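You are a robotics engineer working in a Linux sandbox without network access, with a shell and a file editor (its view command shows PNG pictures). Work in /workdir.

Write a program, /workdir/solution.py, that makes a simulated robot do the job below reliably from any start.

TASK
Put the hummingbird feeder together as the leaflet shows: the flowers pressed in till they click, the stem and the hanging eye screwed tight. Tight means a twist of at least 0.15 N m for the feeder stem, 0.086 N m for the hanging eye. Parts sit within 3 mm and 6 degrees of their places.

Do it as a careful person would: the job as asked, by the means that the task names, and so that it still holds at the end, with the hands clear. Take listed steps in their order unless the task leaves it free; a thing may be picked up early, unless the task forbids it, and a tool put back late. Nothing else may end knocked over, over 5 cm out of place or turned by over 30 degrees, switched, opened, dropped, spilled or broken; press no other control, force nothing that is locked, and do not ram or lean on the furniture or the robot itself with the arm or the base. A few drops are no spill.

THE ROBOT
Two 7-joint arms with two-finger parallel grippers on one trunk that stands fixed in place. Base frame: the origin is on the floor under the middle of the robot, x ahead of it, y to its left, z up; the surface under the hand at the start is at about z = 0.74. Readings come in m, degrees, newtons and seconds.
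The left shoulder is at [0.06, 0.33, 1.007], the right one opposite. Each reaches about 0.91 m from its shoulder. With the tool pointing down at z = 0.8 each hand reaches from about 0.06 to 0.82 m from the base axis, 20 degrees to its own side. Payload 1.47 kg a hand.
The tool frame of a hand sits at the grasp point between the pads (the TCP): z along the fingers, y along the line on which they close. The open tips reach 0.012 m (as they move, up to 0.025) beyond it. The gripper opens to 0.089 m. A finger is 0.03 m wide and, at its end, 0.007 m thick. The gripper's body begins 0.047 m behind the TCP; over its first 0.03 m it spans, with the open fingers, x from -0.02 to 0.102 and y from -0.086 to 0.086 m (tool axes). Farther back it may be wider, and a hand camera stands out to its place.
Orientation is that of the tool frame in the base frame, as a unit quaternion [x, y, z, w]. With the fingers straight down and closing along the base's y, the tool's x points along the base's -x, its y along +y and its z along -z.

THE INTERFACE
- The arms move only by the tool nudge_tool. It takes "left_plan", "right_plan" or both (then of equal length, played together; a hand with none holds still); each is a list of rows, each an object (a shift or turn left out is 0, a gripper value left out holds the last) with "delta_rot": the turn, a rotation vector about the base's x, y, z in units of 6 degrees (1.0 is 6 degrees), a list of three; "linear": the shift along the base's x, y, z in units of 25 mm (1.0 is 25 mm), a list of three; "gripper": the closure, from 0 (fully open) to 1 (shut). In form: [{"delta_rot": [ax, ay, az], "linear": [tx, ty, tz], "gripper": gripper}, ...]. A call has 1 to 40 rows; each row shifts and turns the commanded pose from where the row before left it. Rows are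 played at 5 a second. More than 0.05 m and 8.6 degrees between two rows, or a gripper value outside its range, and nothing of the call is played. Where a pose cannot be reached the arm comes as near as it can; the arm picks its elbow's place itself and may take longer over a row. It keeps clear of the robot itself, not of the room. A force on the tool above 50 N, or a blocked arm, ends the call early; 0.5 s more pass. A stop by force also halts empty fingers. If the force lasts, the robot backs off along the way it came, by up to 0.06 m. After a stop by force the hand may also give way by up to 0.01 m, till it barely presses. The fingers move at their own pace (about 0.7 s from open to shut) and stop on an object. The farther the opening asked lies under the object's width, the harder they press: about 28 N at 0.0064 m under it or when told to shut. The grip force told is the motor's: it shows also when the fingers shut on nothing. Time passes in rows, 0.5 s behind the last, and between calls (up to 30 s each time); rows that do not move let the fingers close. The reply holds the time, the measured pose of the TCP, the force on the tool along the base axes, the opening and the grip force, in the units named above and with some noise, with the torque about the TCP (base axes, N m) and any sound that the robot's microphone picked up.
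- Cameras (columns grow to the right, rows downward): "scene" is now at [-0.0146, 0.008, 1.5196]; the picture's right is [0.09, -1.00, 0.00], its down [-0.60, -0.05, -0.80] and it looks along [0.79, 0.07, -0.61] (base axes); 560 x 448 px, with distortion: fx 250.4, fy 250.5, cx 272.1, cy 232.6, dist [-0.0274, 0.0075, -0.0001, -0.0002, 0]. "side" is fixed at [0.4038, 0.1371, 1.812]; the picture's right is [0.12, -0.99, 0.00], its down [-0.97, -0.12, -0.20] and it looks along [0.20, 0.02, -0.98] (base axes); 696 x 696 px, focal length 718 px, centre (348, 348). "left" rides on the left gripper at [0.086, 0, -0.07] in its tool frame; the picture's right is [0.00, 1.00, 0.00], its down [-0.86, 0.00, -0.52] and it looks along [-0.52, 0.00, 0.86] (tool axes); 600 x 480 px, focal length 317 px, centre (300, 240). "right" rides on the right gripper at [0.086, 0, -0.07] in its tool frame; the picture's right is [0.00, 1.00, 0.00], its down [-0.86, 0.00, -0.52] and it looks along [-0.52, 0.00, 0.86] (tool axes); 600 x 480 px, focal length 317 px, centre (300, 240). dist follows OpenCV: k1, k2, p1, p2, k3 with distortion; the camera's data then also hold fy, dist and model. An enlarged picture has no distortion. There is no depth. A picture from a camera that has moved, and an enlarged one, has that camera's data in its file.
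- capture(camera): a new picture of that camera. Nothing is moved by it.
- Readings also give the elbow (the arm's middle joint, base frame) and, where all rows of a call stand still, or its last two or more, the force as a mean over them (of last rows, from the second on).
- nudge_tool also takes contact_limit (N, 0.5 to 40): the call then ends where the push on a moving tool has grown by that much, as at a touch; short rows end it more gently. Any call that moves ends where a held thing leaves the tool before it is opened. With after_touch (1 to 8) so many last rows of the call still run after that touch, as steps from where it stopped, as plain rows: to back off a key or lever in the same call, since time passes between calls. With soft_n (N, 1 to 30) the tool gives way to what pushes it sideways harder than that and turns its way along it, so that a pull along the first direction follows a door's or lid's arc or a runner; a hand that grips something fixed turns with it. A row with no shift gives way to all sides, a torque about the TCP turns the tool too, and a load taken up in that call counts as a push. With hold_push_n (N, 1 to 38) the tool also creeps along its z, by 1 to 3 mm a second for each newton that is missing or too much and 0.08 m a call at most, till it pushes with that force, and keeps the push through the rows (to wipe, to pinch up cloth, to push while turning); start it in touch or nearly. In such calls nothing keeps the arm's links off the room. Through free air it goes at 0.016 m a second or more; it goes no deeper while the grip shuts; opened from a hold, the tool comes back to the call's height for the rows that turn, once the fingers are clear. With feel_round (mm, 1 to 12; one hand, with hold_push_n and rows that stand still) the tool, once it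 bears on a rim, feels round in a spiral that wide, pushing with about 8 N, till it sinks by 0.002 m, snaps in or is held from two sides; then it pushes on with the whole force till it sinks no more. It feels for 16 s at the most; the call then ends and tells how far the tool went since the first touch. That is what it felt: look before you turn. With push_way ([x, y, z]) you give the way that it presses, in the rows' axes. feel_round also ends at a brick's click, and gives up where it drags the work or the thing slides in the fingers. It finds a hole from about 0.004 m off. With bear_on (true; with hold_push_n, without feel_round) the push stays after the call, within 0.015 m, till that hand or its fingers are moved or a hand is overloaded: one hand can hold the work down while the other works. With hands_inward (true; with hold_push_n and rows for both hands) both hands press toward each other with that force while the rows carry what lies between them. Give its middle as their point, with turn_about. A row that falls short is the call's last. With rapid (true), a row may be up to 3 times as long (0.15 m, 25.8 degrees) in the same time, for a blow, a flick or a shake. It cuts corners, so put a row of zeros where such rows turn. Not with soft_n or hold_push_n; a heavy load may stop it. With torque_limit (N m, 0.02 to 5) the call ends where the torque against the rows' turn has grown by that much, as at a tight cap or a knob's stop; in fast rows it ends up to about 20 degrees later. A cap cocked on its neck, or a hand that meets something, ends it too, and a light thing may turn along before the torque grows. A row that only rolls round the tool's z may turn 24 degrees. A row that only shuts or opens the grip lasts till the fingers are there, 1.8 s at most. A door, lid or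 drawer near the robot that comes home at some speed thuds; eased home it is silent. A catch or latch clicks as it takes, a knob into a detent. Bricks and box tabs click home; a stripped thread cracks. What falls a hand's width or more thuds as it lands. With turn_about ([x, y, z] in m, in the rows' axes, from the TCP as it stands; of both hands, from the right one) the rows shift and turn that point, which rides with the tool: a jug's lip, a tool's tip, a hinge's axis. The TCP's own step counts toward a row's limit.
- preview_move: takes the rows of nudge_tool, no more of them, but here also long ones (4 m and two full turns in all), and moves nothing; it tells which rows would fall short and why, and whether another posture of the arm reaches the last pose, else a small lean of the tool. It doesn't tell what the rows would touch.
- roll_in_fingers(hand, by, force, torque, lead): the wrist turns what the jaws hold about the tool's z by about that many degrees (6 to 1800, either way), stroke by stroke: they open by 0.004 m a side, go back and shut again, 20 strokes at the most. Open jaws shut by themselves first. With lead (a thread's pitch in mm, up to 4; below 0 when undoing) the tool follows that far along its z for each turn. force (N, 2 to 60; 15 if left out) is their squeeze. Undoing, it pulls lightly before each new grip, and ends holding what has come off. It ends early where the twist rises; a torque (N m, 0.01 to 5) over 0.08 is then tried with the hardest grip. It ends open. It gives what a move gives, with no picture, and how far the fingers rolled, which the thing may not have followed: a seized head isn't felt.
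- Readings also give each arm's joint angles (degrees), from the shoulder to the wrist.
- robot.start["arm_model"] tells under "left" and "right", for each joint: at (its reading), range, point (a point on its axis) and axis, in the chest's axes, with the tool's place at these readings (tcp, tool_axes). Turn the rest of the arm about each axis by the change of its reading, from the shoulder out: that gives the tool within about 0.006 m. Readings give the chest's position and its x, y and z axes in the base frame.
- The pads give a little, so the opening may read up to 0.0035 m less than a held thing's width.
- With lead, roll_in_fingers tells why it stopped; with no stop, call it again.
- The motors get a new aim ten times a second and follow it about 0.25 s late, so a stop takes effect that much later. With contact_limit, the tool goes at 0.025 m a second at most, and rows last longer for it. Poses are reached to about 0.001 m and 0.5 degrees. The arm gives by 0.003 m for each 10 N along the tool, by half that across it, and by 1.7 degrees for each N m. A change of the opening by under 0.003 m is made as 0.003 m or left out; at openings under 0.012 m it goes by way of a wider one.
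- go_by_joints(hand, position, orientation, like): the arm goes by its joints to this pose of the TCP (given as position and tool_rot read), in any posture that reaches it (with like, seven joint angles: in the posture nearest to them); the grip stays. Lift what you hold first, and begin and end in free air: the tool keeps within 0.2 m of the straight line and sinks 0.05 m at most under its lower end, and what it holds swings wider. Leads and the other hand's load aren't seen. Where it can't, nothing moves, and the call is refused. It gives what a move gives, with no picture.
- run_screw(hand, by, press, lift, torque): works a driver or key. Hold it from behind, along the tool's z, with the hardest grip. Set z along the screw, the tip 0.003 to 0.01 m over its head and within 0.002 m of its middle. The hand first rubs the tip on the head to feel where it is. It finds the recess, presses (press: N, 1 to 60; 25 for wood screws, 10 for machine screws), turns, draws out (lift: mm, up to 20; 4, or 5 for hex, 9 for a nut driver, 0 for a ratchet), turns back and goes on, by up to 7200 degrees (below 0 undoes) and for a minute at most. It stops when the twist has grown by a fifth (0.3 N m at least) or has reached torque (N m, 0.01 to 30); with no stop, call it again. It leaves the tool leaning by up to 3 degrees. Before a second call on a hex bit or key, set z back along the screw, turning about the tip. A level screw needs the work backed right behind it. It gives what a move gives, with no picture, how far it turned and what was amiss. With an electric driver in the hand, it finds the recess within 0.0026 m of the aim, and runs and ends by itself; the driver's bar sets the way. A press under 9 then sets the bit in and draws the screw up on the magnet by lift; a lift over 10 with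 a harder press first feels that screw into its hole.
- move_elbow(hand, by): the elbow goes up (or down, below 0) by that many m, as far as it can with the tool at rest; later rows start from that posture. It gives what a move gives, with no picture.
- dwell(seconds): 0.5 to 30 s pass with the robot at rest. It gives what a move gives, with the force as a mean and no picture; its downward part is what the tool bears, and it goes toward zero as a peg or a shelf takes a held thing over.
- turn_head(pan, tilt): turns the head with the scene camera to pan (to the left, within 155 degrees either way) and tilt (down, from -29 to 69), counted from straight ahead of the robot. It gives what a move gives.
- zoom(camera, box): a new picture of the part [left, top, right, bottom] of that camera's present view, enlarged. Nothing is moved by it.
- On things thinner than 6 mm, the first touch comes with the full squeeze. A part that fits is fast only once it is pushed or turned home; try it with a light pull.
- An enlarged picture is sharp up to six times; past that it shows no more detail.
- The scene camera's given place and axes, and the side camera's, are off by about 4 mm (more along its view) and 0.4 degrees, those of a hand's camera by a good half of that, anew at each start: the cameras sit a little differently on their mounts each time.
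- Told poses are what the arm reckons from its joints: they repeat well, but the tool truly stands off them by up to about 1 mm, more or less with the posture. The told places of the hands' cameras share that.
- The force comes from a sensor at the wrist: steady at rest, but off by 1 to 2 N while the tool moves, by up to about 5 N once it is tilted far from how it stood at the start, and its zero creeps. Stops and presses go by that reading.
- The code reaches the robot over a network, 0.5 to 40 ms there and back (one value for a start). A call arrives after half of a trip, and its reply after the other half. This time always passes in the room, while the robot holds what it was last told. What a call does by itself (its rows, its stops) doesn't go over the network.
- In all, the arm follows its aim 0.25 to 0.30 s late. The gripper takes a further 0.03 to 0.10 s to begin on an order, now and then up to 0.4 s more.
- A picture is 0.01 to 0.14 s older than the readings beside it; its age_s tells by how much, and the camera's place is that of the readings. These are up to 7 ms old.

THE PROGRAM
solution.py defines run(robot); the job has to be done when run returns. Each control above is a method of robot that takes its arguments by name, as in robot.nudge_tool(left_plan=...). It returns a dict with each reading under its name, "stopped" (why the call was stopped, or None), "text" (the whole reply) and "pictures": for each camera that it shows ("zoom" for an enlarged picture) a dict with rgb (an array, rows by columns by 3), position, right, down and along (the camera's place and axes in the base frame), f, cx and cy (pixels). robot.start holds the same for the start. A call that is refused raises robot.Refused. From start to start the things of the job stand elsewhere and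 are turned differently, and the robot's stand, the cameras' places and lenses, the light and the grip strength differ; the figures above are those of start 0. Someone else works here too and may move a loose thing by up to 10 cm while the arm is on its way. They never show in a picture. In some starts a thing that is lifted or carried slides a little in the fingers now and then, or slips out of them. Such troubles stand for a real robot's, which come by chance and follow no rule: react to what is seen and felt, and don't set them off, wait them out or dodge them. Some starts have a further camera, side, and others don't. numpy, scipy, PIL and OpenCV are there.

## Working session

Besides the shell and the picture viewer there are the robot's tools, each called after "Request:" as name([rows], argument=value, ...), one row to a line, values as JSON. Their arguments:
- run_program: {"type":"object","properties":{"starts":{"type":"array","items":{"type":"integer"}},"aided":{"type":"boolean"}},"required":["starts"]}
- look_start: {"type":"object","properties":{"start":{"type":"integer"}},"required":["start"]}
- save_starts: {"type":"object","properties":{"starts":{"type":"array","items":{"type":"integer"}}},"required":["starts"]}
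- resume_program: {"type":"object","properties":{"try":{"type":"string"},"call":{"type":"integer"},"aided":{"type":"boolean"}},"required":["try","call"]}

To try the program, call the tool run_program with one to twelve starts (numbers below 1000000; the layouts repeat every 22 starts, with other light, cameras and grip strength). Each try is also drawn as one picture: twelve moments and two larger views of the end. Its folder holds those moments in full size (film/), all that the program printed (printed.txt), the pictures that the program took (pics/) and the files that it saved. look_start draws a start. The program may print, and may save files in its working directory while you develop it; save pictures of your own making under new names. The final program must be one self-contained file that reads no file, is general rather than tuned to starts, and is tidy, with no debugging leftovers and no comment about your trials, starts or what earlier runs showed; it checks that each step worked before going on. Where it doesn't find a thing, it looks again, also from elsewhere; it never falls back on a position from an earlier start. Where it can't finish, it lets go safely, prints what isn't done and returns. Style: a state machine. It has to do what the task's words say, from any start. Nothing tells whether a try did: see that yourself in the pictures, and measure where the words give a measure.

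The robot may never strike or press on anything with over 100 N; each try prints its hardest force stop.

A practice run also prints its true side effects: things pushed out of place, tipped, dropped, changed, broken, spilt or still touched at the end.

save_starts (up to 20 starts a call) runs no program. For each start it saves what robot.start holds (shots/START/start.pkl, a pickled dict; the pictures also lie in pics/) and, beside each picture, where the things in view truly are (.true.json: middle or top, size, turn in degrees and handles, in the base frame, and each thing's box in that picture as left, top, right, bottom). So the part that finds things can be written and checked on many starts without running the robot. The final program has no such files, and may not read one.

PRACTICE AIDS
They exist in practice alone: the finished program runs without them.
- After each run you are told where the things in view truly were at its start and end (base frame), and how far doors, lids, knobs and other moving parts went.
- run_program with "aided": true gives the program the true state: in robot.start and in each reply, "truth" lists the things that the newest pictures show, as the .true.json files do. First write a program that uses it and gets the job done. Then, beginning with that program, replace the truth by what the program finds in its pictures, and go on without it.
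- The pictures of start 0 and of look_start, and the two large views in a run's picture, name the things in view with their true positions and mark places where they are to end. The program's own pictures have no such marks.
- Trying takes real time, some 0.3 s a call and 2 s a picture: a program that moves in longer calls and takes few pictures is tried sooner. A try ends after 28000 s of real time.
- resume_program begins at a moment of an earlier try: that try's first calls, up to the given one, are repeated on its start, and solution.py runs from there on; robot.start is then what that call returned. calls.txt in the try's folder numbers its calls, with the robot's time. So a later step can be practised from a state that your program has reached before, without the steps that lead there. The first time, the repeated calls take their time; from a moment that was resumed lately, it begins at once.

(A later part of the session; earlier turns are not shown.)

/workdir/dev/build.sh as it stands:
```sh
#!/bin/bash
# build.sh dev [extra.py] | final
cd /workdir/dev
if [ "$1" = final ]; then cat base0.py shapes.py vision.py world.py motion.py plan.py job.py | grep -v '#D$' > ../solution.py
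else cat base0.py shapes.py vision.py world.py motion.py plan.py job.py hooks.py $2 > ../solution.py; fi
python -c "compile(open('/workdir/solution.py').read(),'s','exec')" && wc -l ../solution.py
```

```bash
cd /workdir; dev/build.sh final; diff solution.py bak/48/solution.py; awk 'length>120' solution.py | wc -l; sed -n 1,420p solution.py
```

```text
1720 ../solution.py
449,450c449
<     green, white and pale mark the table, the leaflet and whatever may be wood. unexplained holds, for each tint, the
<     pixels that no part accounts for yet.
---
>     unexplained holds, for each tint, the pixels that no part accounts for yet.
462c461,469
<         red, yellow, light, glare = self.balanced()
---
>         greenish = (self.redness < -0.02) & (np.abs(self.yellowness - 0.07) < 0.08) & (self.light > 150)
>         if not greenish.any():
>             raise Setback("the table is not in view")
>         red, yellow = (channel - np.median(channel[greenish]) + usual
>                        for channel, usual in ((self.redness, -0.125), (self.yellowness, 0.06)))
>         light = self.light / np.median(self.light[greenish])
>         glare = (self.light > 620) & (self.redness > -0.02) & (light > 1.1)
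>         red = np.where(glare, np.maximum(red, 0.01), red)
>         self.green = (red < -0.05) & (np.abs(yellow - 0.06) < 0.06) & (light > 0.45)
467d473
<         self.green = (red < -0.05) & (np.abs(yellow - 0.06) < 0.06) & (light > 0.45)
474,484d479
< 
<     def balanced(self):
<         """Redness, yellowness and light measured against the green table, and the pixels that are overexposed."""
<         greenish = (self.redness < -0.02) & (np.abs(self.yellowness - 0.07) < 0.08) & (self.light > 150)
<         if not greenish.any():
<             raise Setback("the table is not in view")
<         red, yellow = (channel - np.median(channel[greenish]) + usual
<                        for channel, usual in ((self.redness, -0.125), (self.yellowness, 0.06)))
<         light = self.light / np.median(self.light[greenish])
<         glare = (self.light > 620) & (self.redness > -0.02) & (light > 1.1)
<         return np.where(glare, np.maximum(red, 0.01), red), yellow, light, glare
0
"""Assembles the hummingbird feeder: cover, six flowers, stem, ant moat, seal and hanging eye.

The head camera finds the parts, a hand camera measures each one against a model of its shape, and touch, sound and
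twist tell when it is home. Lengths are in metres and angles in degrees, unless a name or docstring says mm.
"""
from dataclasses import dataclass, field, replace
from enum import Enum, auto
from functools import cached_property, lru_cache
from itertools import islice, product
from operator import itemgetter

import cv2
import numpy as np
from scipy.ndimage import gaussian_filter1d
from scipy.spatial.transform import Rotation

MM = 0.001
UP = np.array([0.0, 0.0, 1.0])
TABLE = 0.74
first, second = itemgetter(0), itemgetter(1)


class Setback(Exception):
    """A step did not work; the machine looks again and retries."""


def turn_z(degrees):
    c, s = np.cos(np.radians(degrees)), np.sin(np.radians(degrees))
    return np.array([[c, -s, 0], [s, c, 0], [0, 0, 1]])


def turn_y(degrees):
    c, s = np.cos(np.radians(degrees)), np.sin(np.radians(degrees))
    return np.array([[c, 0, s], [0, 1, 0], [-s, 0, c]])


def toward(degrees):
    return turn_z(degrees)[:, 0]


def bearing(vector):
    return float(np.degrees(np.arctan2(vector[1], vector[0])))


def wrap(degrees):
    return (degrees + 180) % 360 - 180


def apart(a, b):
    return float(np.hypot(a[0] - b[0], a[1] - b[1]))


def unit(vectors):
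    return vectors / np.maximum(np.linalg.norm(vectors, axis=-1, keepdims=True), 1e-12)


def circle(radius, count):
    return np.array([radius * toward(360 * k / count) for k in range(count)])


# ---------------------------------------------------------------- The parts

def lathe(profile, sides=36, petals=0.0):
    """Loops of a turned body from its (radius, height) outline in mm, listed from the bottom outward and up."""
    angle = np.arange(sides) * 2 * np.pi / sides
    radius, height = np.array(profile, float).T[:, :, None]
    radius = radius * (1 - np.reshape(petals, (-1, 1)) * (1 - np.abs(np.cos(2.5 * angle))))
    return np.stack([radius * np.cos(angle), radius * np.sin(angle), height + 0 * angle], axis=2)


def hoop(radius, wire, sides=36):
    angle = np.arange(21) * np.pi / 10
    return lathe(np.c_[radius + wire * np.cos(angle), wire * np.sin(angle)], sides)


def slab(sections):
    """Loops of a bar from its cross-sections (height, half length in x, y from, y to) in mm."""
    loops = [[(half, low, z), (half, high, z), (-half, high, z), (-half, low, z)] for z, half, low, high in sections]
    loops = np.array(loops, float)
    ends = np.repeat(loops.mean(axis=1, keepdims=True), 4, axis=1)
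    return np.concatenate([ends[:1], loops, ends[-1:]])


class Shape:
    """A surface of quads, with sample points along all edges that can show in a picture.

    spins are the turns about its axis under which its outline differs.
    """

    def __init__(self, tint, *bodies, spacing=1.5, spins=(0,)):
        self.tint, self.bodies, self.spins = tint, bodies, spins
        quads, normals, samples = [], [], []
        for loops in bodies:
            beside = np.roll(loops, -1, axis=1)
            normal = unit(np.cross(beside[1:] - loops[:-1], loops[1:] - beside[:-1]))
            quads.append(np.stack([loops[:-1], beside[:-1], beside[1:], loops[1:]], axis=2).reshape(-1, 4, 3))
            normals.append(normal.reshape(-1, 3))
            for edges in ((loops[1:-1], beside[1:-1], normal[:-1], normal[1:]),
                          (loops[:-1], loops[1:], normal, np.roll(normal, 1, axis=1))):
                start, end, one, other = (array.reshape(-1, 3) for array in edges)
                count = np.ceil(np.linalg.norm(end - start, axis=1) / spacing).astype(int)
                edge = np.repeat(np.arange(len(count)), count)
                share = (np.arange(len(edge)) - (np.cumsum(count) - count)[edge] + 0.5) / count[edge]
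                samples.append(np.c_[(start[edge] + (end - start)[edge] * share[:, None]) * MM,
                                     unit(end - start)[edge], one[edge], other[edge]])
        self.quads, self.normals = np.vstack(quads) * MM, np.vstack(normals)
        self.points, self.tangents, self.one, self.other = np.split(np.vstack(samples), 4, axis=1)
        self.sharp = np.sum(self.one * self.other, axis=1) < 0.8
        self.corners = np.unique(self.quads.reshape(-1, 3).round(5), axis=0)
        self.height = float(np.ptp(self.corners[:, 2]))
        self.middle = (self.corners.min(axis=0) + self.corners.max(axis=0)) / 2


@dataclass(eq=False)
class Part:
    """A shape somewhere in the room; at is the middle of its foot."""
    shape: Shape
    at: np.ndarray
    axes: np.ndarray = field(default_factory=lambda: np.eye(3))

    def place(self, points):
        return self.at + np.asarray(points) @ self.axes.T

    def moved(self, by):
        return replace(self, at=self.at + by)

    def spun(self, degrees):
        return replace(self, axes=self.axes @ turn_z(degrees))

    def turned(self, pivot, degrees):
        """Turned about the pivot by a rotation vector in the room's axes."""
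        turn = Rotation.from_rotvec(degrees, degrees=True).as_matrix()
        return replace(self, at=pivot + turn @ (self.at - pivot), axes=turn @ self.axes)

    def seen_from(self, frame):
        return Part(self.shape, (self.at - frame.at) @ frame.axes, frame.axes.T @ self.axes)

    def carried_by(self, frame):
        return Part(self.shape, frame.place(self.at), frame.axes @ self.axes)

    @property
    def corners(self):
        return self.place(self.shape.corners)

    @property
    def middle(self):
        return self.place(self.shape.middle)

    @property
    def yaw(self):
        return bearing(self.axes[:, 0])

    @property
    def tilt(self):
        return float(np.degrees(np.arccos(np.clip(self.axes[2, 2], -1, 1))))


HOLES = circle(56 * MM, 6)
COVER_TOP = 12 * MM
PITCH = 1.5 * MM
BOWL = Shape("clear", lathe([(0, 0), (85, 0), (85, 42), (80, 42), (50, 3.6), (0, 3.6)]), spacing=10)
CONE = Shape("red", lathe([(0, 3.4), (12.93, 3.4), (9, 41.8), (0, 41.8)]))
POST = Shape("gold", lathe([(4.05, 64), (4.05, 74.4), (3.05, 77.1), (0, 77.1)], 24), spacing=0.7)
HOLE = Shape("red", lathe([(6.2, 12), (5.18, 12), (5.18, 8.4), (6.2, 8.4)], 18), spacing=0.7)
THREAD = [(2.97, 90.5), (2.97, 101), (2, 102), (0, 102)]
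ROD = Shape("gold", lathe(THREAD, 24) - [0, 0, 0.9], spacing=0.7)


@dataclass(eq=False)
class Hold:
    """Where the fingers take a part that tilts by up to most_tilt: its width there, the height above its foot, and how
    far the fingertips may reach past that while it stands on end."""
    span: float
    height: float
    room: float
    most_tilt: float = 180

    @property
    def gap(self):
        return self.span + 14 * MM


@dataclass(eq=False)
class Kind:
    """How a part is handled.

    Its foot meets the feeder at the height entry above the table, slides in to rest, and is home at seat. lean is the
    most the hand may lean when fitting it, and twist (N m) makes a screwed part tight. tilts are those at which it may
    be let go on the table, the best first, and topple is the most it may tilt when it falls.
    """
    name: str
    shape: Shape
    holds: list
    entry: float
    rest: float
    seat: float
    tilts: tuple
    topple: float
    lean: float = 0.0
    twist: float = 0.0

    def hold_for(self, part):
        return next(hold for hold in self.holds if part.tilt <= hold.most_tilt)


COVER = Kind(
    "cover",
    Shape("red", lathe([(0, 0), (89, 0), (89, 10.4), (83, 12), (15.3, 12), (15.3, 29.8), (4.35, 29.8), (4.35, 12),
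                        (0, 12)], 60),
          hoop(105.6, 2.25, 60) + [0, 0, 9.7], *(HOLE.bodies[0] + at / MM for at in HOLES), spacing=4),
    [Hold(0.031, 0.022, 0.007)], entry=0.069, rest=0.034, seat=0.034, tilts=(0,), topple=45, lean=36)
FLOWER = Kind(
    "flower",
    Shape("gold", lathe([(0, 0), (3, 0), (4.6, 4), (4.6, 12), (13.8, 12.5), (16.3, 19.7), (14.6, 21.9), (2, 18.3),
                         (2, 18.29), (0, 18.29)], 60, [0, 0, 0, 0, 0.09, 0.18, 0.17, 0, 0, 0]), spins=range(0, 72, 12)),
    [Hold(0.031, 0.0185, 0.004, 120), Hold(0.0092, 0.006, 0.005)],
    entry=0.046, rest=0.038, seat=0.034, tilts=(49, 70, 90), topple=180, lean=36)
STEM = Kind(
    "stem",
    Shape("gold", lathe([(0, 0), (13, 0), (13, 16.8), (6.8, 20.7), (6.8, 53), (12, 56.5), (12, 58.7), (2.74, 58.7),
                         (2.74, 90), *THREAD])),
    [Hold(0.024, 0.0575, 0.0135)], entry=0.077, rest=0.068, seat=0.064, tilts=(0, 90), topple=90, twist=0.15)
MOAT = Kind(
    "ant moat",
    Shape("red", lathe([(0, 0), (24, 0), (28.1, 25.5), (25, 25.5), (21.5, 2.5), (8, 2.5), (8, 22.5), (3.5, 22.5),
                        (3.5, 2), (0, 2)]), spacing=3),
    [Hold(0.056, 0.023, 0.010, 140), Hold(0.054, 0.016, 0.006)],
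    entry=0.166, rest=0.123, seat=0.123, tilts=(0, 55, 99), topple=180, lean=44)
SEAL = Kind(
    "seal",
    Shape("rubber", lathe([(3.65, 0), (10, 0), (10, 7), (4.4, 7), (3.65, 6.3), (3.65, 0)])),
    [Hold(0.020, 0.0055, 0.0037, 30), Hold(0.020, 0.0035, 0.0017)],
    entry=0.166, rest=0.146, seat=0.146, tilts=(0, 55, 90), topple=90)
EYE = Kind(
    "hanging eye",
    Shape("gold", lathe([(0, 0), (11.1, 0), (11.1, 12.8), (4, 18), (0, 18)]),
          hoop(14.05, 2.8) @ turn_y(90) @ turn_z(90) + [0, 0, 30], spins=range(0, 180, 15)),
    [Hold(0.036, 0.030, 0.009)], entry=0.166, rest=0.157, seat=0.154, tilts=(0, 14, 104), topple=115, twist=0.086)
STEPS = [COVER] + [FLOWER] * 6 + [STEM, MOAT, SEAL, EYE]


# ---------------------------------------------------------------- Seeing

TAPS = np.arange(-24, 25)
UPRIGHT = (5, 5, 0, 0, 0, 5)
SLIDE = (2, 2, 2, 1.5, 1.5, 1.5)
ANY_POSE = (4, 4, 4, 8, 8, 8)
SEATED = (0.5, 0.5, 2, 0, 0, 5)
SOUND_FIT, GOOD_FIT, SURE_FIT = 0.3, 0.45, 0.53


class Picture:
    def __init__(self, data, offset=0.0):
        self.rgb = data["rgb"]
        self.eye = np.array(data["position"]) + offset
        self.axes = np.array([data["right"], data["down"], data["along"]]).T
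        self.focal, self.centre = data["f"], np.array([data["cx"], data["cy"]]) - 0.5
        self.size = np.array(self.rgb.shape[1::-1])
        red, green, blue = cv2.split(cv2.GaussianBlur(self.rgb.astype(np.float32), (0, 0), 0.7))
        self.redness, self.yellowness = (red - green) / (red + green + 20), (green - blue) / (green + blue + 30)
        self.light = red + green + blue
        self.tints = {"red": 1.5 * self.redness, "gold": 2.5 * self.yellowness, "dark": -np.sqrt(self.light + 30) / 9}
        self.tints["rubber"] = self.tints["dark"] - np.maximum(self.tints["red"], 0)

    def project(self, points):
        local = (points - self.eye) @ self.axes
        return self.centre + self.focal * local[..., :2] / np.maximum(local[..., 2:], 0.01)

    def rays(self, pixels):
        return (np.asarray(pixels, float) - self.centre) / self.focal @ self.axes[:, :2].T + self.axes[:, 2]

    def on_level(self, pixels, height):
        ray = self.rays(pixels)
        return self.eye + ray * (height - self.eye[2]) / ray[..., 2:]

    def scale(self, point):
        return self.focal / ((point - self.eye) @ self.axes[:, 2])

    def box(self, points, margin):
        """The zoom box that holds the points with a margin around them."""
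        pixels = self.project(np.vstack([points + margin * way for way in (*np.eye(3), *-np.eye(3))]))
        low, high = np.clip([pixels.min(axis=0), pixels.max(axis=0)], 0, self.size)
        half = np.clip(np.max((high - low) / self.size) / 2, 1 / 12, 1 / 2) * self.size
        middle = np.clip((low + high) / 2, half, self.size - half)
        return [round(float(value)) for value in (*middle - half, *middle + half)]

    def sample(self, tint, pixels):
        return cv2.remap(self.tints[tint], pixels.astype(np.float32), None, cv2.INTER_LINEAR,
                         borderMode=cv2.BORDER_REPLICATE)

    def contrast(self, tint, centres, inner, outer):
        """How much stronger the tint is on a level circle of radius inner than on one of radius outer."""
        near, far = (self.sample(tint, self.project(centres[:, None] + circle(radius, 10))).mean(axis=1)
                     for radius in (inner, outer))
        return near - far

    def facing(self, part):
        quads = part.place(part.shape.quads) - self.eye
        normals = part.shape.normals @ part.axes.T
        front = np.sum(normals * quads[:, 0], axis=1) < 0
        return quads[front], normals[front]

    def silhouette(self, parts):
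        mask = np.zeros(self.light.shape, np.uint8)
        for part in parts:
            for quad in np.round(self.project(self.facing(part)[0] + self.eye) * 8).astype(np.int32):
                cv2.fillConvexPoly(mask, quad, 1, shift=3)
        return mask

    def hidden(self, points, parts):
        rays = (points - self.eye).astype(np.float32)
        slack = 1 - 1.2 * MM / np.linalg.norm(rays, axis=1, keepdims=True)
        hidden = np.zeros(len(points), bool)
        for part in parts:
            quads, normals = self.facing(part)
            walls = np.cross(quads, np.roll(quads, -1, axis=1)).astype(np.float32)
            inside = np.all([rays @ walls[:, k].T <= 0 for k in range(4)], axis=0)
            nearer = np.sum(normals * quads.mean(axis=1), axis=1) > slack * (rays @ normals.T)
            hidden |= np.any(inside & nearer, axis=1)
        return hidden

    def edges(self, part, others=()):
        """The part's visible edge points, their outward directions in the picture, and which are outlines."""
        shape, view = part.shape, (self.eye - part.at) @ part.axes - part.shape.points
        one, other = np.sum(shape.one * view, axis=1) > 0, np.sum(shape.other * view, axis=1) > 0
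        chosen = np.flatnonzero((one != other) | (one & other & shape.sharp))
        points = part.place(shape.points[chosen])
        pixels = self.project(points)
        along = unit(self.project(points + MM * shape.tangents[chosen] @ part.axes.T) - pixels)
        across = along[:, ::-1] * [1, -1]
        outward = self.project(points + MM * (shape.one + shape.other)[chosen] @ part.axes.T) - pixels
        across *= np.where(np.sum(across * outward, axis=1) < 0, -1, 1)[:, None]
        keep = np.all((pixels > 4) & (pixels < self.size - 5), axis=1)
        keep[keep] = ~self.hidden(points[keep], [part, *others])
        return points[keep], across[keep], (one != other)[chosen][keep]

    def evidence(self, tint, pixels, across, outline, step):
        """Edge strength at taps along each edge point's outward direction."""
        taps = pixels[:, None] + TAPS[:, None] * step * across[:, None]
        own, shade = (3 * gaussian_filter1d(self.sample(name, taps), 1.2, order=1) for name in (tint, "dark"))
        return np.where(outline[:, None], np.maximum(-own, 0) + 0.3 * np.abs(shade), np.abs(shade))


def best_shift(strength, across):
    """The taps at which the edge points lie after the one shift in the picture that most of them vote for."""
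    shifts = np.stack(np.meshgrid(TAPS[2:-2], TAPS[2:-2]), axis=-1).reshape(-1, 2)
    shifts = shifts[np.hypot(*shifts.T) < TAPS[-2]]
    taps = np.round(shifts @ across.T).astype(int) - TAPS[0]
    votes = (strength / (strength + 0.2))[np.arange(len(across)), taps].mean(axis=1)
    return across @ shifts[np.argmax(votes * (1 - 0.15 * np.sum(shifts ** 2, axis=1) / TAPS[-1] ** 2))]


def align(pictures, part, slack, others=(), search=8 * MM):
    """Fits the part's edges to the pictures. slack: doubt in x, y, z (mm) and about x, y, z (degrees).

    A part whose height or axis is known may also look a little nearer or farther than it is.
    Returns the fitted part and the share of its outline that was found in place.
    """
    slack = np.maximum([*slack, 2.0 * (min(slack[:3]) < 1)], 1e-4)
    ways = MM * np.array([*np.eye(3), unit(part.middle - pictures[0].eye)])
    total, support = np.zeros(7), 0.0
    for sweep, span in enumerate((search, search / 3, 0, 0)):
        pivot, tables = part.middle, []
        for picture in pictures:
            points, across, outline = picture.edges(part, others)
            if outline.sum() < 8:
                continue
            pixels = picture.project(points)
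            step = max(span * picture.scale(pivot) / TAPS[-1], 0.5, picture.focal / 1300)
            moves = [*ways[:3], *(np.radians(1) * np.cross(axis, points - pivot) for axis in np.eye(3)), ways[3]]
            slopes = np.array([np.sum((picture.project(points + move / 10) - pixels) * across, axis=1)
                               for move in moves]).T * 10 / step
            strength = picture.evidence(part.shape.tint, pixels, across, outline, step)
            guess = best_shift(strength, across) if sweep == 0 else np.zeros(len(points))
            tables.append((strength, slopes, guess, outline))
        if not tables:
            return part, 0.0
        strength, slopes, guess, outline = (np.concatenate(column) for column in zip(*tables))
        for width in (4, 4, 3, 3, 2, 2, 2, 2):
            pull = strength ** 2 * np.exp(-0.5 * ((TAPS - guess[:, None]) / width) ** 2) + 1e-12
            found = pull @ TAPS / pull.sum(axis=1)
            weight = pull.max(axis=1) / (pull.max(axis=1) + 0.1 ** 2)
            weighted = slopes.T * weight * min(1, 60 / len(weight)) / 2
            change = np.linalg.solve(weighted @ slopes + np.diag(slack ** -2), weighted @ found - total / slack ** 2)
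            guess = slopes @ change
        total += change
        part = part.turned(pivot, change[3:6]).moved(change[[0, 1, 2, 6]] @ ways)
        support = float(np.mean((weight > 0.3)[outline] & (np.abs(found - guess) < 1)[outline]))
    return part.moved(-total[6] * ways[3]), support


def align_best(pictures, guesses, slack, others=(), search=8 * MM):
    return max((align(pictures, guess, slack, others, search) for guess in guesses), key=second)


def spins_of(part):
    return [part.spun(spin) for spin in part.shape.spins]


def snug(part):
    """The doubt about a part that has not slid in the fingers; a tall one may sway a little."""
    sway = 10 * part.shape.height
    return 2, 2, 0, sway, sway, 5


# ---------------------------------------------------------------- The table

CELL = 1.5 * MM
CORNER = np.array([0.38, -0.44, TABLE])
GRID = CORNER + CELL * np.stack([*np.mgrid[:520, :780], np.zeros((520, 780))], axis=2)
BLOCK_LENGTH, BLOCK_WIDTH, BLOCK_HEIGHT = 0.18, 0.115, 0.018


def cells(points):
    index = np.round((points[..., :2] - CORNER[:2]) / CELL).astype(int)
    return tuple(np.clip(index, 0, np.array(GRID.shape[:2]) - 1).T)


def disc(radius):
    return cv2.getStructuringElement(cv2.MORPH_ELLIPSE, (2 * round(radius / CELL) + 1,) * 2)
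```

```bash
cd /workdir; sed -n 420,860p solution.py
```

```text
    return cv2.getStructuringElement(cv2.MORPH_ELLIPSE, (2 * round(radius / CELL) + 1,) * 2)


def grown(mask, by):
    return (cv2.dilate if by > 0 else cv2.erode)(mask.astype(np.uint8), disc(abs(by))) > 0


def distance_within(mask):
    return cv2.distanceTransform(mask.astype(np.uint8), cv2.DIST_L2, 5) * CELL


def blobs(mask):
    """The mask's connected patches as arrays of (column, row), the largest first."""
    _, labels = cv2.connectedComponents(mask.astype(np.uint8))
    sizes = np.bincount(labels.ravel())
    order = [k for k in np.argsort(-sizes)[:40] if k and sizes[k] > 30]
    return [np.argwhere(labels == k)[:, ::-1].astype(np.int32) for k in order]


def largest_hull(mask, thread, count=1):
    """The convex hull of the mask's largest broad patches, without offshoots as thin as thread."""
    hull, patches = np.zeros(mask.shape, np.uint8), blobs(grown(grown(mask, -thread / 2), thread / 2))[:count]
    patches = [patch for patch in patches if len(patch) > max((0.04 / CELL) ** 2, len(patches[0]) / 8)]
    return cv2.fillConvexPoly(hull, cv2.convexHull(np.vstack(patches)), 1) if patches else hull


class Overhead(Picture):
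    """Pictures from one point, joined into one that looks straight down, with a pixel for each cell of the table.

    green, white and pale mark the table, the leaflet and whatever may be wood. unexplained holds, for each tint, the
    pixels that no part accounts for yet.
    """

    def __init__(self, pictures):
        eye, rgb = pictures[0].eye, np.zeros(GRID.shape, np.uint8)
        for picture in pictures:
            pixels = picture.project(GRID).astype(np.float32)
            inside = np.all((pixels >= 1) & (pixels <= picture.size - 2), axis=2)
            rgb[inside] = cv2.remap(picture.rgb, pixels, None, cv2.INTER_LINEAR)[inside]
        row, column = (eye - CORNER)[:2] / CELL + 0.5
        super().__init__({"rgb": rgb, "position": eye, "right": (0, 1, 0), "down": (1, 0, 0), "along": -UP,
                          "f": (eye[2] - TABLE) / CELL, "cx": column, "cy": row})
        red, yellow, light, glare = self.balanced()
        warm = (red > -0.04) & (red < 0.25) & (yellow > 0.085)
        washed_out = grown(grown(glare & (yellow < 0.11), -3 * MM), 21 * MM)
        gold = warm & (yellow > np.where(washed_out & (light > 1.15), 0.16, 0.23))
        dark = (light < 0.62) & (light > 0) & (np.abs(red) < 0.18) & (yellow < 0.1)
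        self.green = (red < -0.05) & (np.abs(yellow - 0.06) < 0.06) & (light > 0.45)
        self.white = (np.abs(red) < 0.05) & (np.abs(yellow) < 0.05) & ((light > 1.3) | glare)
        self.pale = (warm & (light > 0.7)) | glare
        wood = largest_hull(self.pale & warm & ~gold & (red > 0), 3 * MM)
        self.unexplained = {"red": (red > 0.25) & (yellow < 0.2),
                            "gold": gold | (warm & grown(gold, 9 * MM) & ~grown(wood, 6 * MM) & ~washed_out),
                            "rubber": dark & grown(grown(dark & (yellow < 0.025), -CELL), 9 * MM)}

    def balanced(self):
        """Redness, yellowness and light measured against the green table, and the pixels that are overexposed."""
        greenish = (self.redness < -0.02) & (np.abs(self.yellowness - 0.07) < 0.08) & (self.light > 150)
        if not greenish.any():
            raise Setback("the table is not in view")
        red, yellow = (channel - np.median(channel[greenish]) + usual
                       for channel, usual in ((self.redness, -0.125), (self.yellowness, 0.06)))
        light = self.light / np.median(self.light[greenish])
        glare = (self.light > 620) & (self.redness > -0.02) & (light > 1.1)
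        return np.where(glare, np.maximum(red, 0.01), red), yellow, light, glare

    def explain(self, parts, doubt=4.5 * MM):
        for tint, mask in self.unexplained.items():
            mask &= ~grown(self.silhouette([part for part in parts if part.shape.tint == tint]), doubt)

    def overlap(self, one, other):
        return other is not None and apart(self.project(one), self.project(other)) * CELL < 0.045

    def block(self):
        """The cells under the flowers' block: the pale oblong of its size, whose colour bright light may wash out."""
        def oblong(offsets, yaw, margin=0.0):
            along, across = np.abs(offsets @ toward(yaw)), np.abs(offsets @ toward(yaw + 90))
            return (along < BLOCK_LENGTH / 2 + margin) & (across < BLOCK_WIDTH / 2 + margin)

        def match(yaw):
            inside, rim = oblong(window, yaw), oblong(window, yaw, 12 * MM) & ~oblong(window, yaw)
            likeness = cv2.filter2D(pale, -1, inside / inside.sum() - rim / rim.sum(), borderType=cv2.BORDER_REPLICATE)
            return likeness.max(), yaw, coarse.reshape(-1, 3)[np.argmax(likeness)]

        coarse = GRID[::2, ::2]
        window = coarse[:85, :85] - coarse[42, 42]
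        top = self.project(coarse + UP * BLOCK_HEIGHT).astype(np.float32)
        pale = cv2.remap(self.pale.astype(np.float32), top, None, cv2.INTER_LINEAR)
        likeness, yaw, middle = max(map(match, range(0, 180, 3)), key=first)
        return oblong(GRID - middle, yaw, 2 * MM) & (likeness > 0.3)

    def ground(self):
        """The heights of the table, the flowers' block and the leaflet, and the part of the table that is in use."""
        block, table = self.block(), largest_hull(self.green, 24 * MM, 3)
        leaflet = largest_hull(self.white & (table > 0) & ~grown(block, 24 * MM), 12 * MM)
        slope = np.minimum(0.04 + 4 * CELL * np.cumsum(leaflet, axis=0), 0.3)
        heights = TABLE + BLOCK_HEIGHT * block + leaflet * slope
        return heights.astype(np.float32), (table > leaflet) & (GRID[..., 0] < 1.05)

    def match(self, part, reach):
        """Slides the part's silhouette over its tint nearby. Gives how alike they are, and the part moved there."""
        inside = self.silhouette([part])
        left, top, width, height = cv2.boundingRect(inside)
        if width * height < 30:
            return 0.0, part
        inside, reach = np.pad(inside[top:top + height, left:left + width], 5), round(reach / CELL)
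        rim = grown(inside, 6 * MM) & ~grown(inside, 1.5 * MM)
        window = np.pad(self.unexplained[part.shape.tint], reach + 5)[top:, left:]
        window = window[:height + 2 * reach + 10, :width + 2 * reach + 10].astype(np.float32)
        pattern = (inside / inside.sum() - rim / rim.sum()).astype(np.float32)
        _, likeness, _, shift = cv2.minMaxLoc(cv2.matchTemplate(window, pattern, cv2.TM_CCORR))
        middle = self.on_level(self.project(part.middle) + shift - reach, part.middle[2])
        return likeness, part.moved(middle - part.middle)

    def find(self, shape, height, region):
        """The part of this shape that stands upright with its foot at this height within the region, or None."""
        model, matches = Part(shape, UP * height), []
        for blob in blobs(self.unexplained[shape.tint]):
            guess = model.moved(self.on_level(blob.mean(axis=0), model.middle[2]) - model.middle)
            reach = CELL * (np.ptp(blob, axis=0).max() / 2 + 6)
            matches += [self.match(part, reach) for part in (spins_of(guess) if shape is EYE.shape else [guess])]
        likeness, part = max((entry for entry in matches if region[cells(entry[1].at)]), key=first, default=(0, None))
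        if likeness < 0.55:
            return None
        self.explain([part])
        return part


class Relief:
    """The height of whatever stands on each cell of the table."""

    def __init__(self, ground, parts):
        quads = np.vstack([np.zeros((0, 4, 3))] + [part.place(part.shape.quads) for part in parts])
        tops, layer = quads[:, :, 2].max(axis=1), np.zeros_like(ground)
        corners = np.round((quads[:, :, 1::-1] - CORNER[1::-1]) / CELL * 8).astype(np.int32)
        for k in np.argsort(tops):
            cv2.fillConvexPoly(layer, corners[k], float(tops[k]), shift=3)
        self.heights, self.widened = np.maximum(ground, layer), {}

    def around(self, margin):
        if margin not in self.widened:
            self.widened[margin] = cv2.dilate(self.heights, disc(margin))
        return self.widened[margin]

    def clearance(self, points, margin):
        return float(np.min(points[:, 2] - self.around(margin)[cells(points)]))

    def meets(self, picture, pixel, above):
        """Where the sight line through the pixel first comes down to that height above whatever stands there."""
        points = np.array([picture.on_level(pixel, TABLE + above + k * MM) for k in range(180, -1, -2)])
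        return points[np.argmax(points[:, 2] <= self.heights[cells(points)] + above + MM)]


class Feeder:
    """The basin and the parts fitted to it, in a frame that turns with the cover."""

    def __init__(self, at):
        self.frame = Part(BOWL, at)
        self.fitted = []
        self.measured = False

    @property
    def at(self):
        return self.frame.at

    @property
    def parts(self):
        return [replace(self.frame, shape=shape) for shape in (BOWL, CONE, POST)] + [
            part.carried_by(self.frame) for part in self.fitted]

    def part(self, kind):
        return next(part for part in self.parts if part.shape is kind.shape)

    def move_to(self, point):
        self.frame = replace(self.frame, at=np.r_[point[:2], TABLE])

    def carries(self, part):
        distance = apart(part.middle, self.at)
        return distance < 0.05 or (distance < 0.12 and part.corners[:, 2].min() > TABLE + 0.022)

    def filled(self):
        return np.array([any(apart(part.at, hole) < 10 * MM for part in self.fitted) for hole in HOLES])

    def seats(self, kind):
        places = HOLES[~self.filled()] if kind is FLOWER else np.zeros((1, 3))
        return [Part(kind.shape, place + UP * kind.seat).carried_by(self.frame) for place in places]

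    def target(self, kind, seat):
        """What a part of this kind is aimed at."""
        if kind is FLOWER:
            return replace(seat, shape=HOLE)
        if kind in (COVER, STEM):
            return replace(self.frame, shape=POST)
        return replace(self.part(STEM), shape=STEM.shape if kind is MOAT else ROD)

    def measure_cover(self, picture, fingers):
        cover = Part(COVER.shape, self.at + UP * COVER.seat, self.frame.axes)
        others = [fingers] + [part for part in self.parts[3:] if part.shape is not COVER.shape]
        cover, support = align([picture], cover, (8, 8, 0, 0, 0, 0), others, 18 * MM)
        if support < SOUND_FIT:
            raise Setback("the cover is not to be seen on the basin")

        def likeness(turn):
            holes = cover.spun(turn).place(HOLES + UP * COVER_TOP)
            seen = np.where(self.filled(), picture.contrast("gold", holes + UP * 8 * MM, 10 * MM, 21 * MM),
                            -picture.contrast("red", holes, 2.5 * MM, 7.5 * MM))
            return seen.sum() - abs(turn) / 200

        cover, _ = align([picture], cover.spun(max(range(-180, 180), key=likeness)), (2, 2, 0, 0, 0, 1), others, 3 * MM)
        self.frame = Part(BOWL, cover.at - UP * COVER.seat, cover.axes)


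def orientations(kind):
    """Ways a part may lie, spread evenly."""
    for tilt in np.arange(0, kind.topple + 1, 22.5):
        for azimuth in np.linspace(0, 360, max(1, round(16 * np.sin(np.radians(tilt)))), endpoint=False):
            for spin in kind.shape.spins[::3] if kind is EYE else [0]:
                yield turn_z(azimuth) @ turn_y(tilt) @ turn_z(spin)


def crossing(eyes, points):
    """The place nearest to the lines from the eyes through the points."""
    across = [np.eye(3) - np.outer(ray, ray) for ray in unit(np.array(points) - eyes)]
    return np.linalg.solve(sum(across), sum(matrix @ eye for matrix, eye in zip(across, eyes)))


def any_pose(pictures, kind, spot, known):
    """Finds a part near the spot, however it lies, in pictures from two places. Gives the part and its support."""
    shape, views, guesses = kind.shape, [Overhead([picture]) for picture in pictures], []
    for view in views:
        view.explain(known, 3 * MM)
    for axes in orientations(kind):
        part = Part(shape, spot - axes @ shape.middle, axes)
        for reach in (0.04 + np.ptp(shape.corners) / 4, 9 * MM):
            likeness, moved = zip(*(view.match(part, reach) for view in views))
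            part = part.moved(crossing([view.eye for view in views], [one.middle for one in moved]) - part.middle)
        if abs(part.middle[2] - spot[2]) < 0.06:
            guesses.append((np.mean(likeness), part))
    fits = []
    for _, guess in sorted(guesses, key=first, reverse=True)[:10]:
        part, _ = align_best(pictures, spins_of(guess)[::2] if kind is FLOWER else [guess], ANY_POSE, known, 5 * MM)
        fits.append(align(pictures, part, ANY_POSE, known, 2 * MM))
    return max(fits, key=second, default=(None, 0.0))


def grounded(part, ground, eye):
    """A part that seems to rest on the ground, give or take a little, is put exactly on it along the line of sight."""
    level, ray = ground[cells(part.middle)], part.middle - eye
    if abs(part.corners[:, 2].min() - level) > 4 * MM:
        return part
    if part.tilt < 3:
        part = part.turned(part.middle, np.degrees(np.cross(part.axes[:, 2], UP)))
    return part.moved(ray * (level - part.corners[:, 2].min()) / ray[2])


# ---------------------------------------------------------------- The arms

FULL_GAP = 0.0889
FLIP = np.diag([1.0, -1.0, -1.0])
SHOULDER = {"left": np.array([0.06, 0.33, 1.007]), "right": np.array([0.06, -0.33, 1.007])}
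WRIST_REACH, WRIST_BACK, WRIST_ASIDE, FOREARM_RADIUS = 0.643, 0.247, 0.076, 0.078
YAW_RANGE = 120
CAMERA, SIGHT = np.array([0.086, 0, -0.07]), np.array([-0.52, 0, 0.86])


@dataclass(eq=False)
class Pose:
    """A hand's pose. Its camera lies toward yaw; lean tips the fingers that way, bank tips them sideways."""
    at: np.ndarray
    yaw: float
    lean: float = 0.0
    bank: float = 0.0

    @cached_property
    def axes(self):
        return Rotation.from_euler("ZYX", [self.yaw, -self.lean, self.bank], degrees=True).as_matrix() @ FLIP

    def place(self, points):
        return self.at + np.asarray(points) @ self.axes.T

    def moved(self, by):
        return replace(self, at=self.at + by)

    def swing(self, other):
        return float(np.linalg.norm([other.yaw - self.yaw, other.lean - self.lean, other.bank - self.bank]))

    def near(self, other):
        return np.linalg.norm(self.at - other.at) < 15 * MM and self.swing(other) < 15

    def steps_to(self, other, count):
        ends = [np.r_[pose.at, pose.yaw, pose.lean, pose.bank] for pose in (self, other)]
        return [Pose(row[:3], *row[3:]) for row in np.linspace(*ends, count + 1)[1:]]


PARKED = {"left": Pose(np.array([0.36, 0.62, 0.97]), 30), "right": Pose(np.array([0.42, -0.45, 0.97]), 0)}


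def tip_reach(gap):
    """How far the fingertips reach beyond the TCP; they swing on an arc as they close."""
    aside = 0.0355 - (FULL_GAP - gap) / 2
    return float(np.sqrt(0.055 ** 2 - aside ** 2)) - 0.030


def finger_shape(gap):
    half, tip = gap / 2 / MM + 0.15, tip_reach(gap) / MM - 1.3
    corners = ((37.3, 11.9), (36.4, 14.1), (34.2, 15), (3.1, 15), (0.9, 14.1), (0, 11.9))
    pad = slab([(tip - back, width, half, half + 2.1) for back, width in corners])
    plate = slab([(tip - back, 15, half + 2.1, half + 7.3) for back in (37.3, 0)])
    return Shape("dark", *(body @ turn_z(angle) for body in (pad, plate) for angle in (0, 180)))


@lru_cache
def hand_points(gap):
    """Points on the fingers, the gripper's body, its camera and the wrist, in the tool frame."""
    half, tip = gap / 2 / MM, tip_reach(gap) / MM
    finger = np.array([(half, tip), (half + 7, tip), (half + 13, tip - 10), (half + 13, tip - 25),
                       (half + 19, tip - 42), (55 + 0.73 * half, -36 - 0.75 * half)])
    points = [(x, side * y, z) for start, end in zip(finger, finger[1:]) for y, z in np.linspace(start, end, 5)
              for side in (-1, 1) for x in np.linspace(-15, 15, 5)]
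    points += [(x * width, y, z) for z, width in ((-48, 25), (-64, 27), (-80, 29), (-98, 31), (-115, 34), (-150, 38))
               for x in np.linspace(-1, 1, 7) for y in np.linspace(-52, 52, 13)]
    mounts = ((-55, -82), (-55, -102), (-55, -122), (50, -108), (63, -100), (76, -78), (96, -64), (112, -86))
    points += [(x, y, z) for x, z in mounts for y in np.linspace(-16, 16, 5)]
    points += [(x, y, z) for x, y, _ in circle(48, 24) for z in range(-270, -169, 20)]
    return np.array(points) * MM


def row(shift=(0, 0, 0), turn=(0, 0, 0)):
    return {"linear": [float(value) / 0.025 for value in shift], "delta_rot": [float(value) / 6 for value in turn]}


def clicks(reply):
    return "snap" in reply.get("heard", "")


class Arm:
    """One arm. habit is the turn of the hand, from straight outward, that it prefers, and failed are the grips that
    did not work in this step; both make the next attempt differ from the last."""

    def __init__(self, robot, readings, side):
        self.robot, self.readings, self.side = robot, readings, side
        self.first_view, self.first_pose = Picture(robot.start["pictures"][side]), self.pose
        self.camera_offset, self.habit, self.failed = None, 0, []

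    def call(self, control, **arguments):
        reply = getattr(self.robot, control)(**arguments)
        self.readings.update(reply)
        return reply

    def reading(self, name):
        return np.array(self.readings[f"{self.side}_{name}"])

    @property
    def at(self):
        return self.reading("position")

    @property
    def gap(self):
        return float(self.reading("finger_gap"))

    @property
    def pose(self):
        yaw, pitch, bank = (Rotation.from_quat(self.reading("tool_rot")) * Rotation.from_matrix(FLIP)).as_euler(
            "ZYX", degrees=True)
        near = self.heading(self.at) + self.reading("joint angles")[6] * (1 if self.side == "left" else -1)
        return Pose(self.at, near + wrap(yaw - near), -pitch, bank)

    @property
    def fingers(self):
        return Part(finger_shape(self.gap), self.at, self.pose.axes)

    def grips_something(self):
        return self.gap > 3 * MM and self.reading("grip_force") > 2

    def heading(self, point):
        return bearing(point - SHOULDER[self.side])

    def wrist(self, pose):
        along, out = pose.axes[:, 2], pose.at - SHOULDER[self.side]
        return pose.at - WRIST_BACK * along - WRIST_ASIDE * unit(out - along * (out @ along))

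    def spare_reach(self, pose):
        return WRIST_REACH - float(np.linalg.norm(self.wrist(pose) - SHOULDER[self.side]))

    def forearm_clears(self, pose, relief):
        underside = np.linspace(self.wrist(pose), SHOULDER[self.side], 20)[:10] - UP * FOREARM_RADIUS
        underside[:, 2] = np.maximum(underside[:, 2], TABLE + 0.03)
        return relief.clearance(underside, FOREARM_RADIUS) > 0

    def has_room(self, pose, points, relief):
        """Whether the points, given in the hand's frame, and the forearm keep well clear of everything."""
        return relief.clearance(pose.place(points), 15 * MM) > 11 * MM and self.forearm_clears(pose, relief)

    def within_reach(self, pose):
        for _ in range(20):
            spare = self.spare_reach(pose)
            if spare >= 0:
                break
            pose = pose.moved((spare - MM) * toward(self.heading(pose.at)))
        return pose

    def play(self, rows, **options):
        for start in range(0, len(rows), 40):
            reply = self.call("nudge_tool", **{f"{self.side}_plan": rows[start:start + 40]}, **options)
            if reply["stopped"]:
                break
        return reply

    def shift(self, by, step=0.02, rest=0, **options):
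        count = max(1, int(np.ceil(np.linalg.norm(by) / step)))
        return self.play([row(np.asarray(by) / count)] * count + [row()] * rest, **options)

    def roll(self, degrees, step=22, **options):
        count = max(1, int(np.ceil(abs(degrees) / step)))
        return self.play([row(turn=UP * degrees / count)] * count, **options)

    def open(self, gap):
        return self.play([{"gripper": float(np.clip(1 - gap / FULL_GAP, 0, 1))}])

    def bear_down(self, force):
        """Presses straight down. The arm sags outward under the load, so it aims inward by as much."""
        sag = (SHOULDER[self.side][2] + 0.05 - self.at[2]) / apart(self.at, SHOULDER[self.side])
        way = -unit(UP + sag * toward(self.heading(self.at)))
        return self.play([row()] * 8, hold_push_n=force, push_way=way.tolist())

    def rows_through(self, poses, step, swing):
        rows, last = [], self.pose
        for goal in poses:
            count = int(np.ceil(max(np.linalg.norm(goal.at - last.at) / step, last.swing(goal) / swing) - 0.01))
            for pose in last.steps_to(goal, count):
                turn = Rotation.from_matrix(pose.axes @ last.axes.T).as_rotvec(degrees=True)
                rows.append(row(pose.at - last.at, turn))
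                last = pose
        return rows

    def can_follow(self, poses):
        reply = self.robot.preview_move(**{f"{self.side}_plan": self.rows_through(poses, 1.0, 60)})
        return "fall short" not in reply["text"]

    def follow(self, poses, step=0.02, **options):
        reply = self.play(self.rows_through(poses, step, 7.5) + [row()], **options)
```

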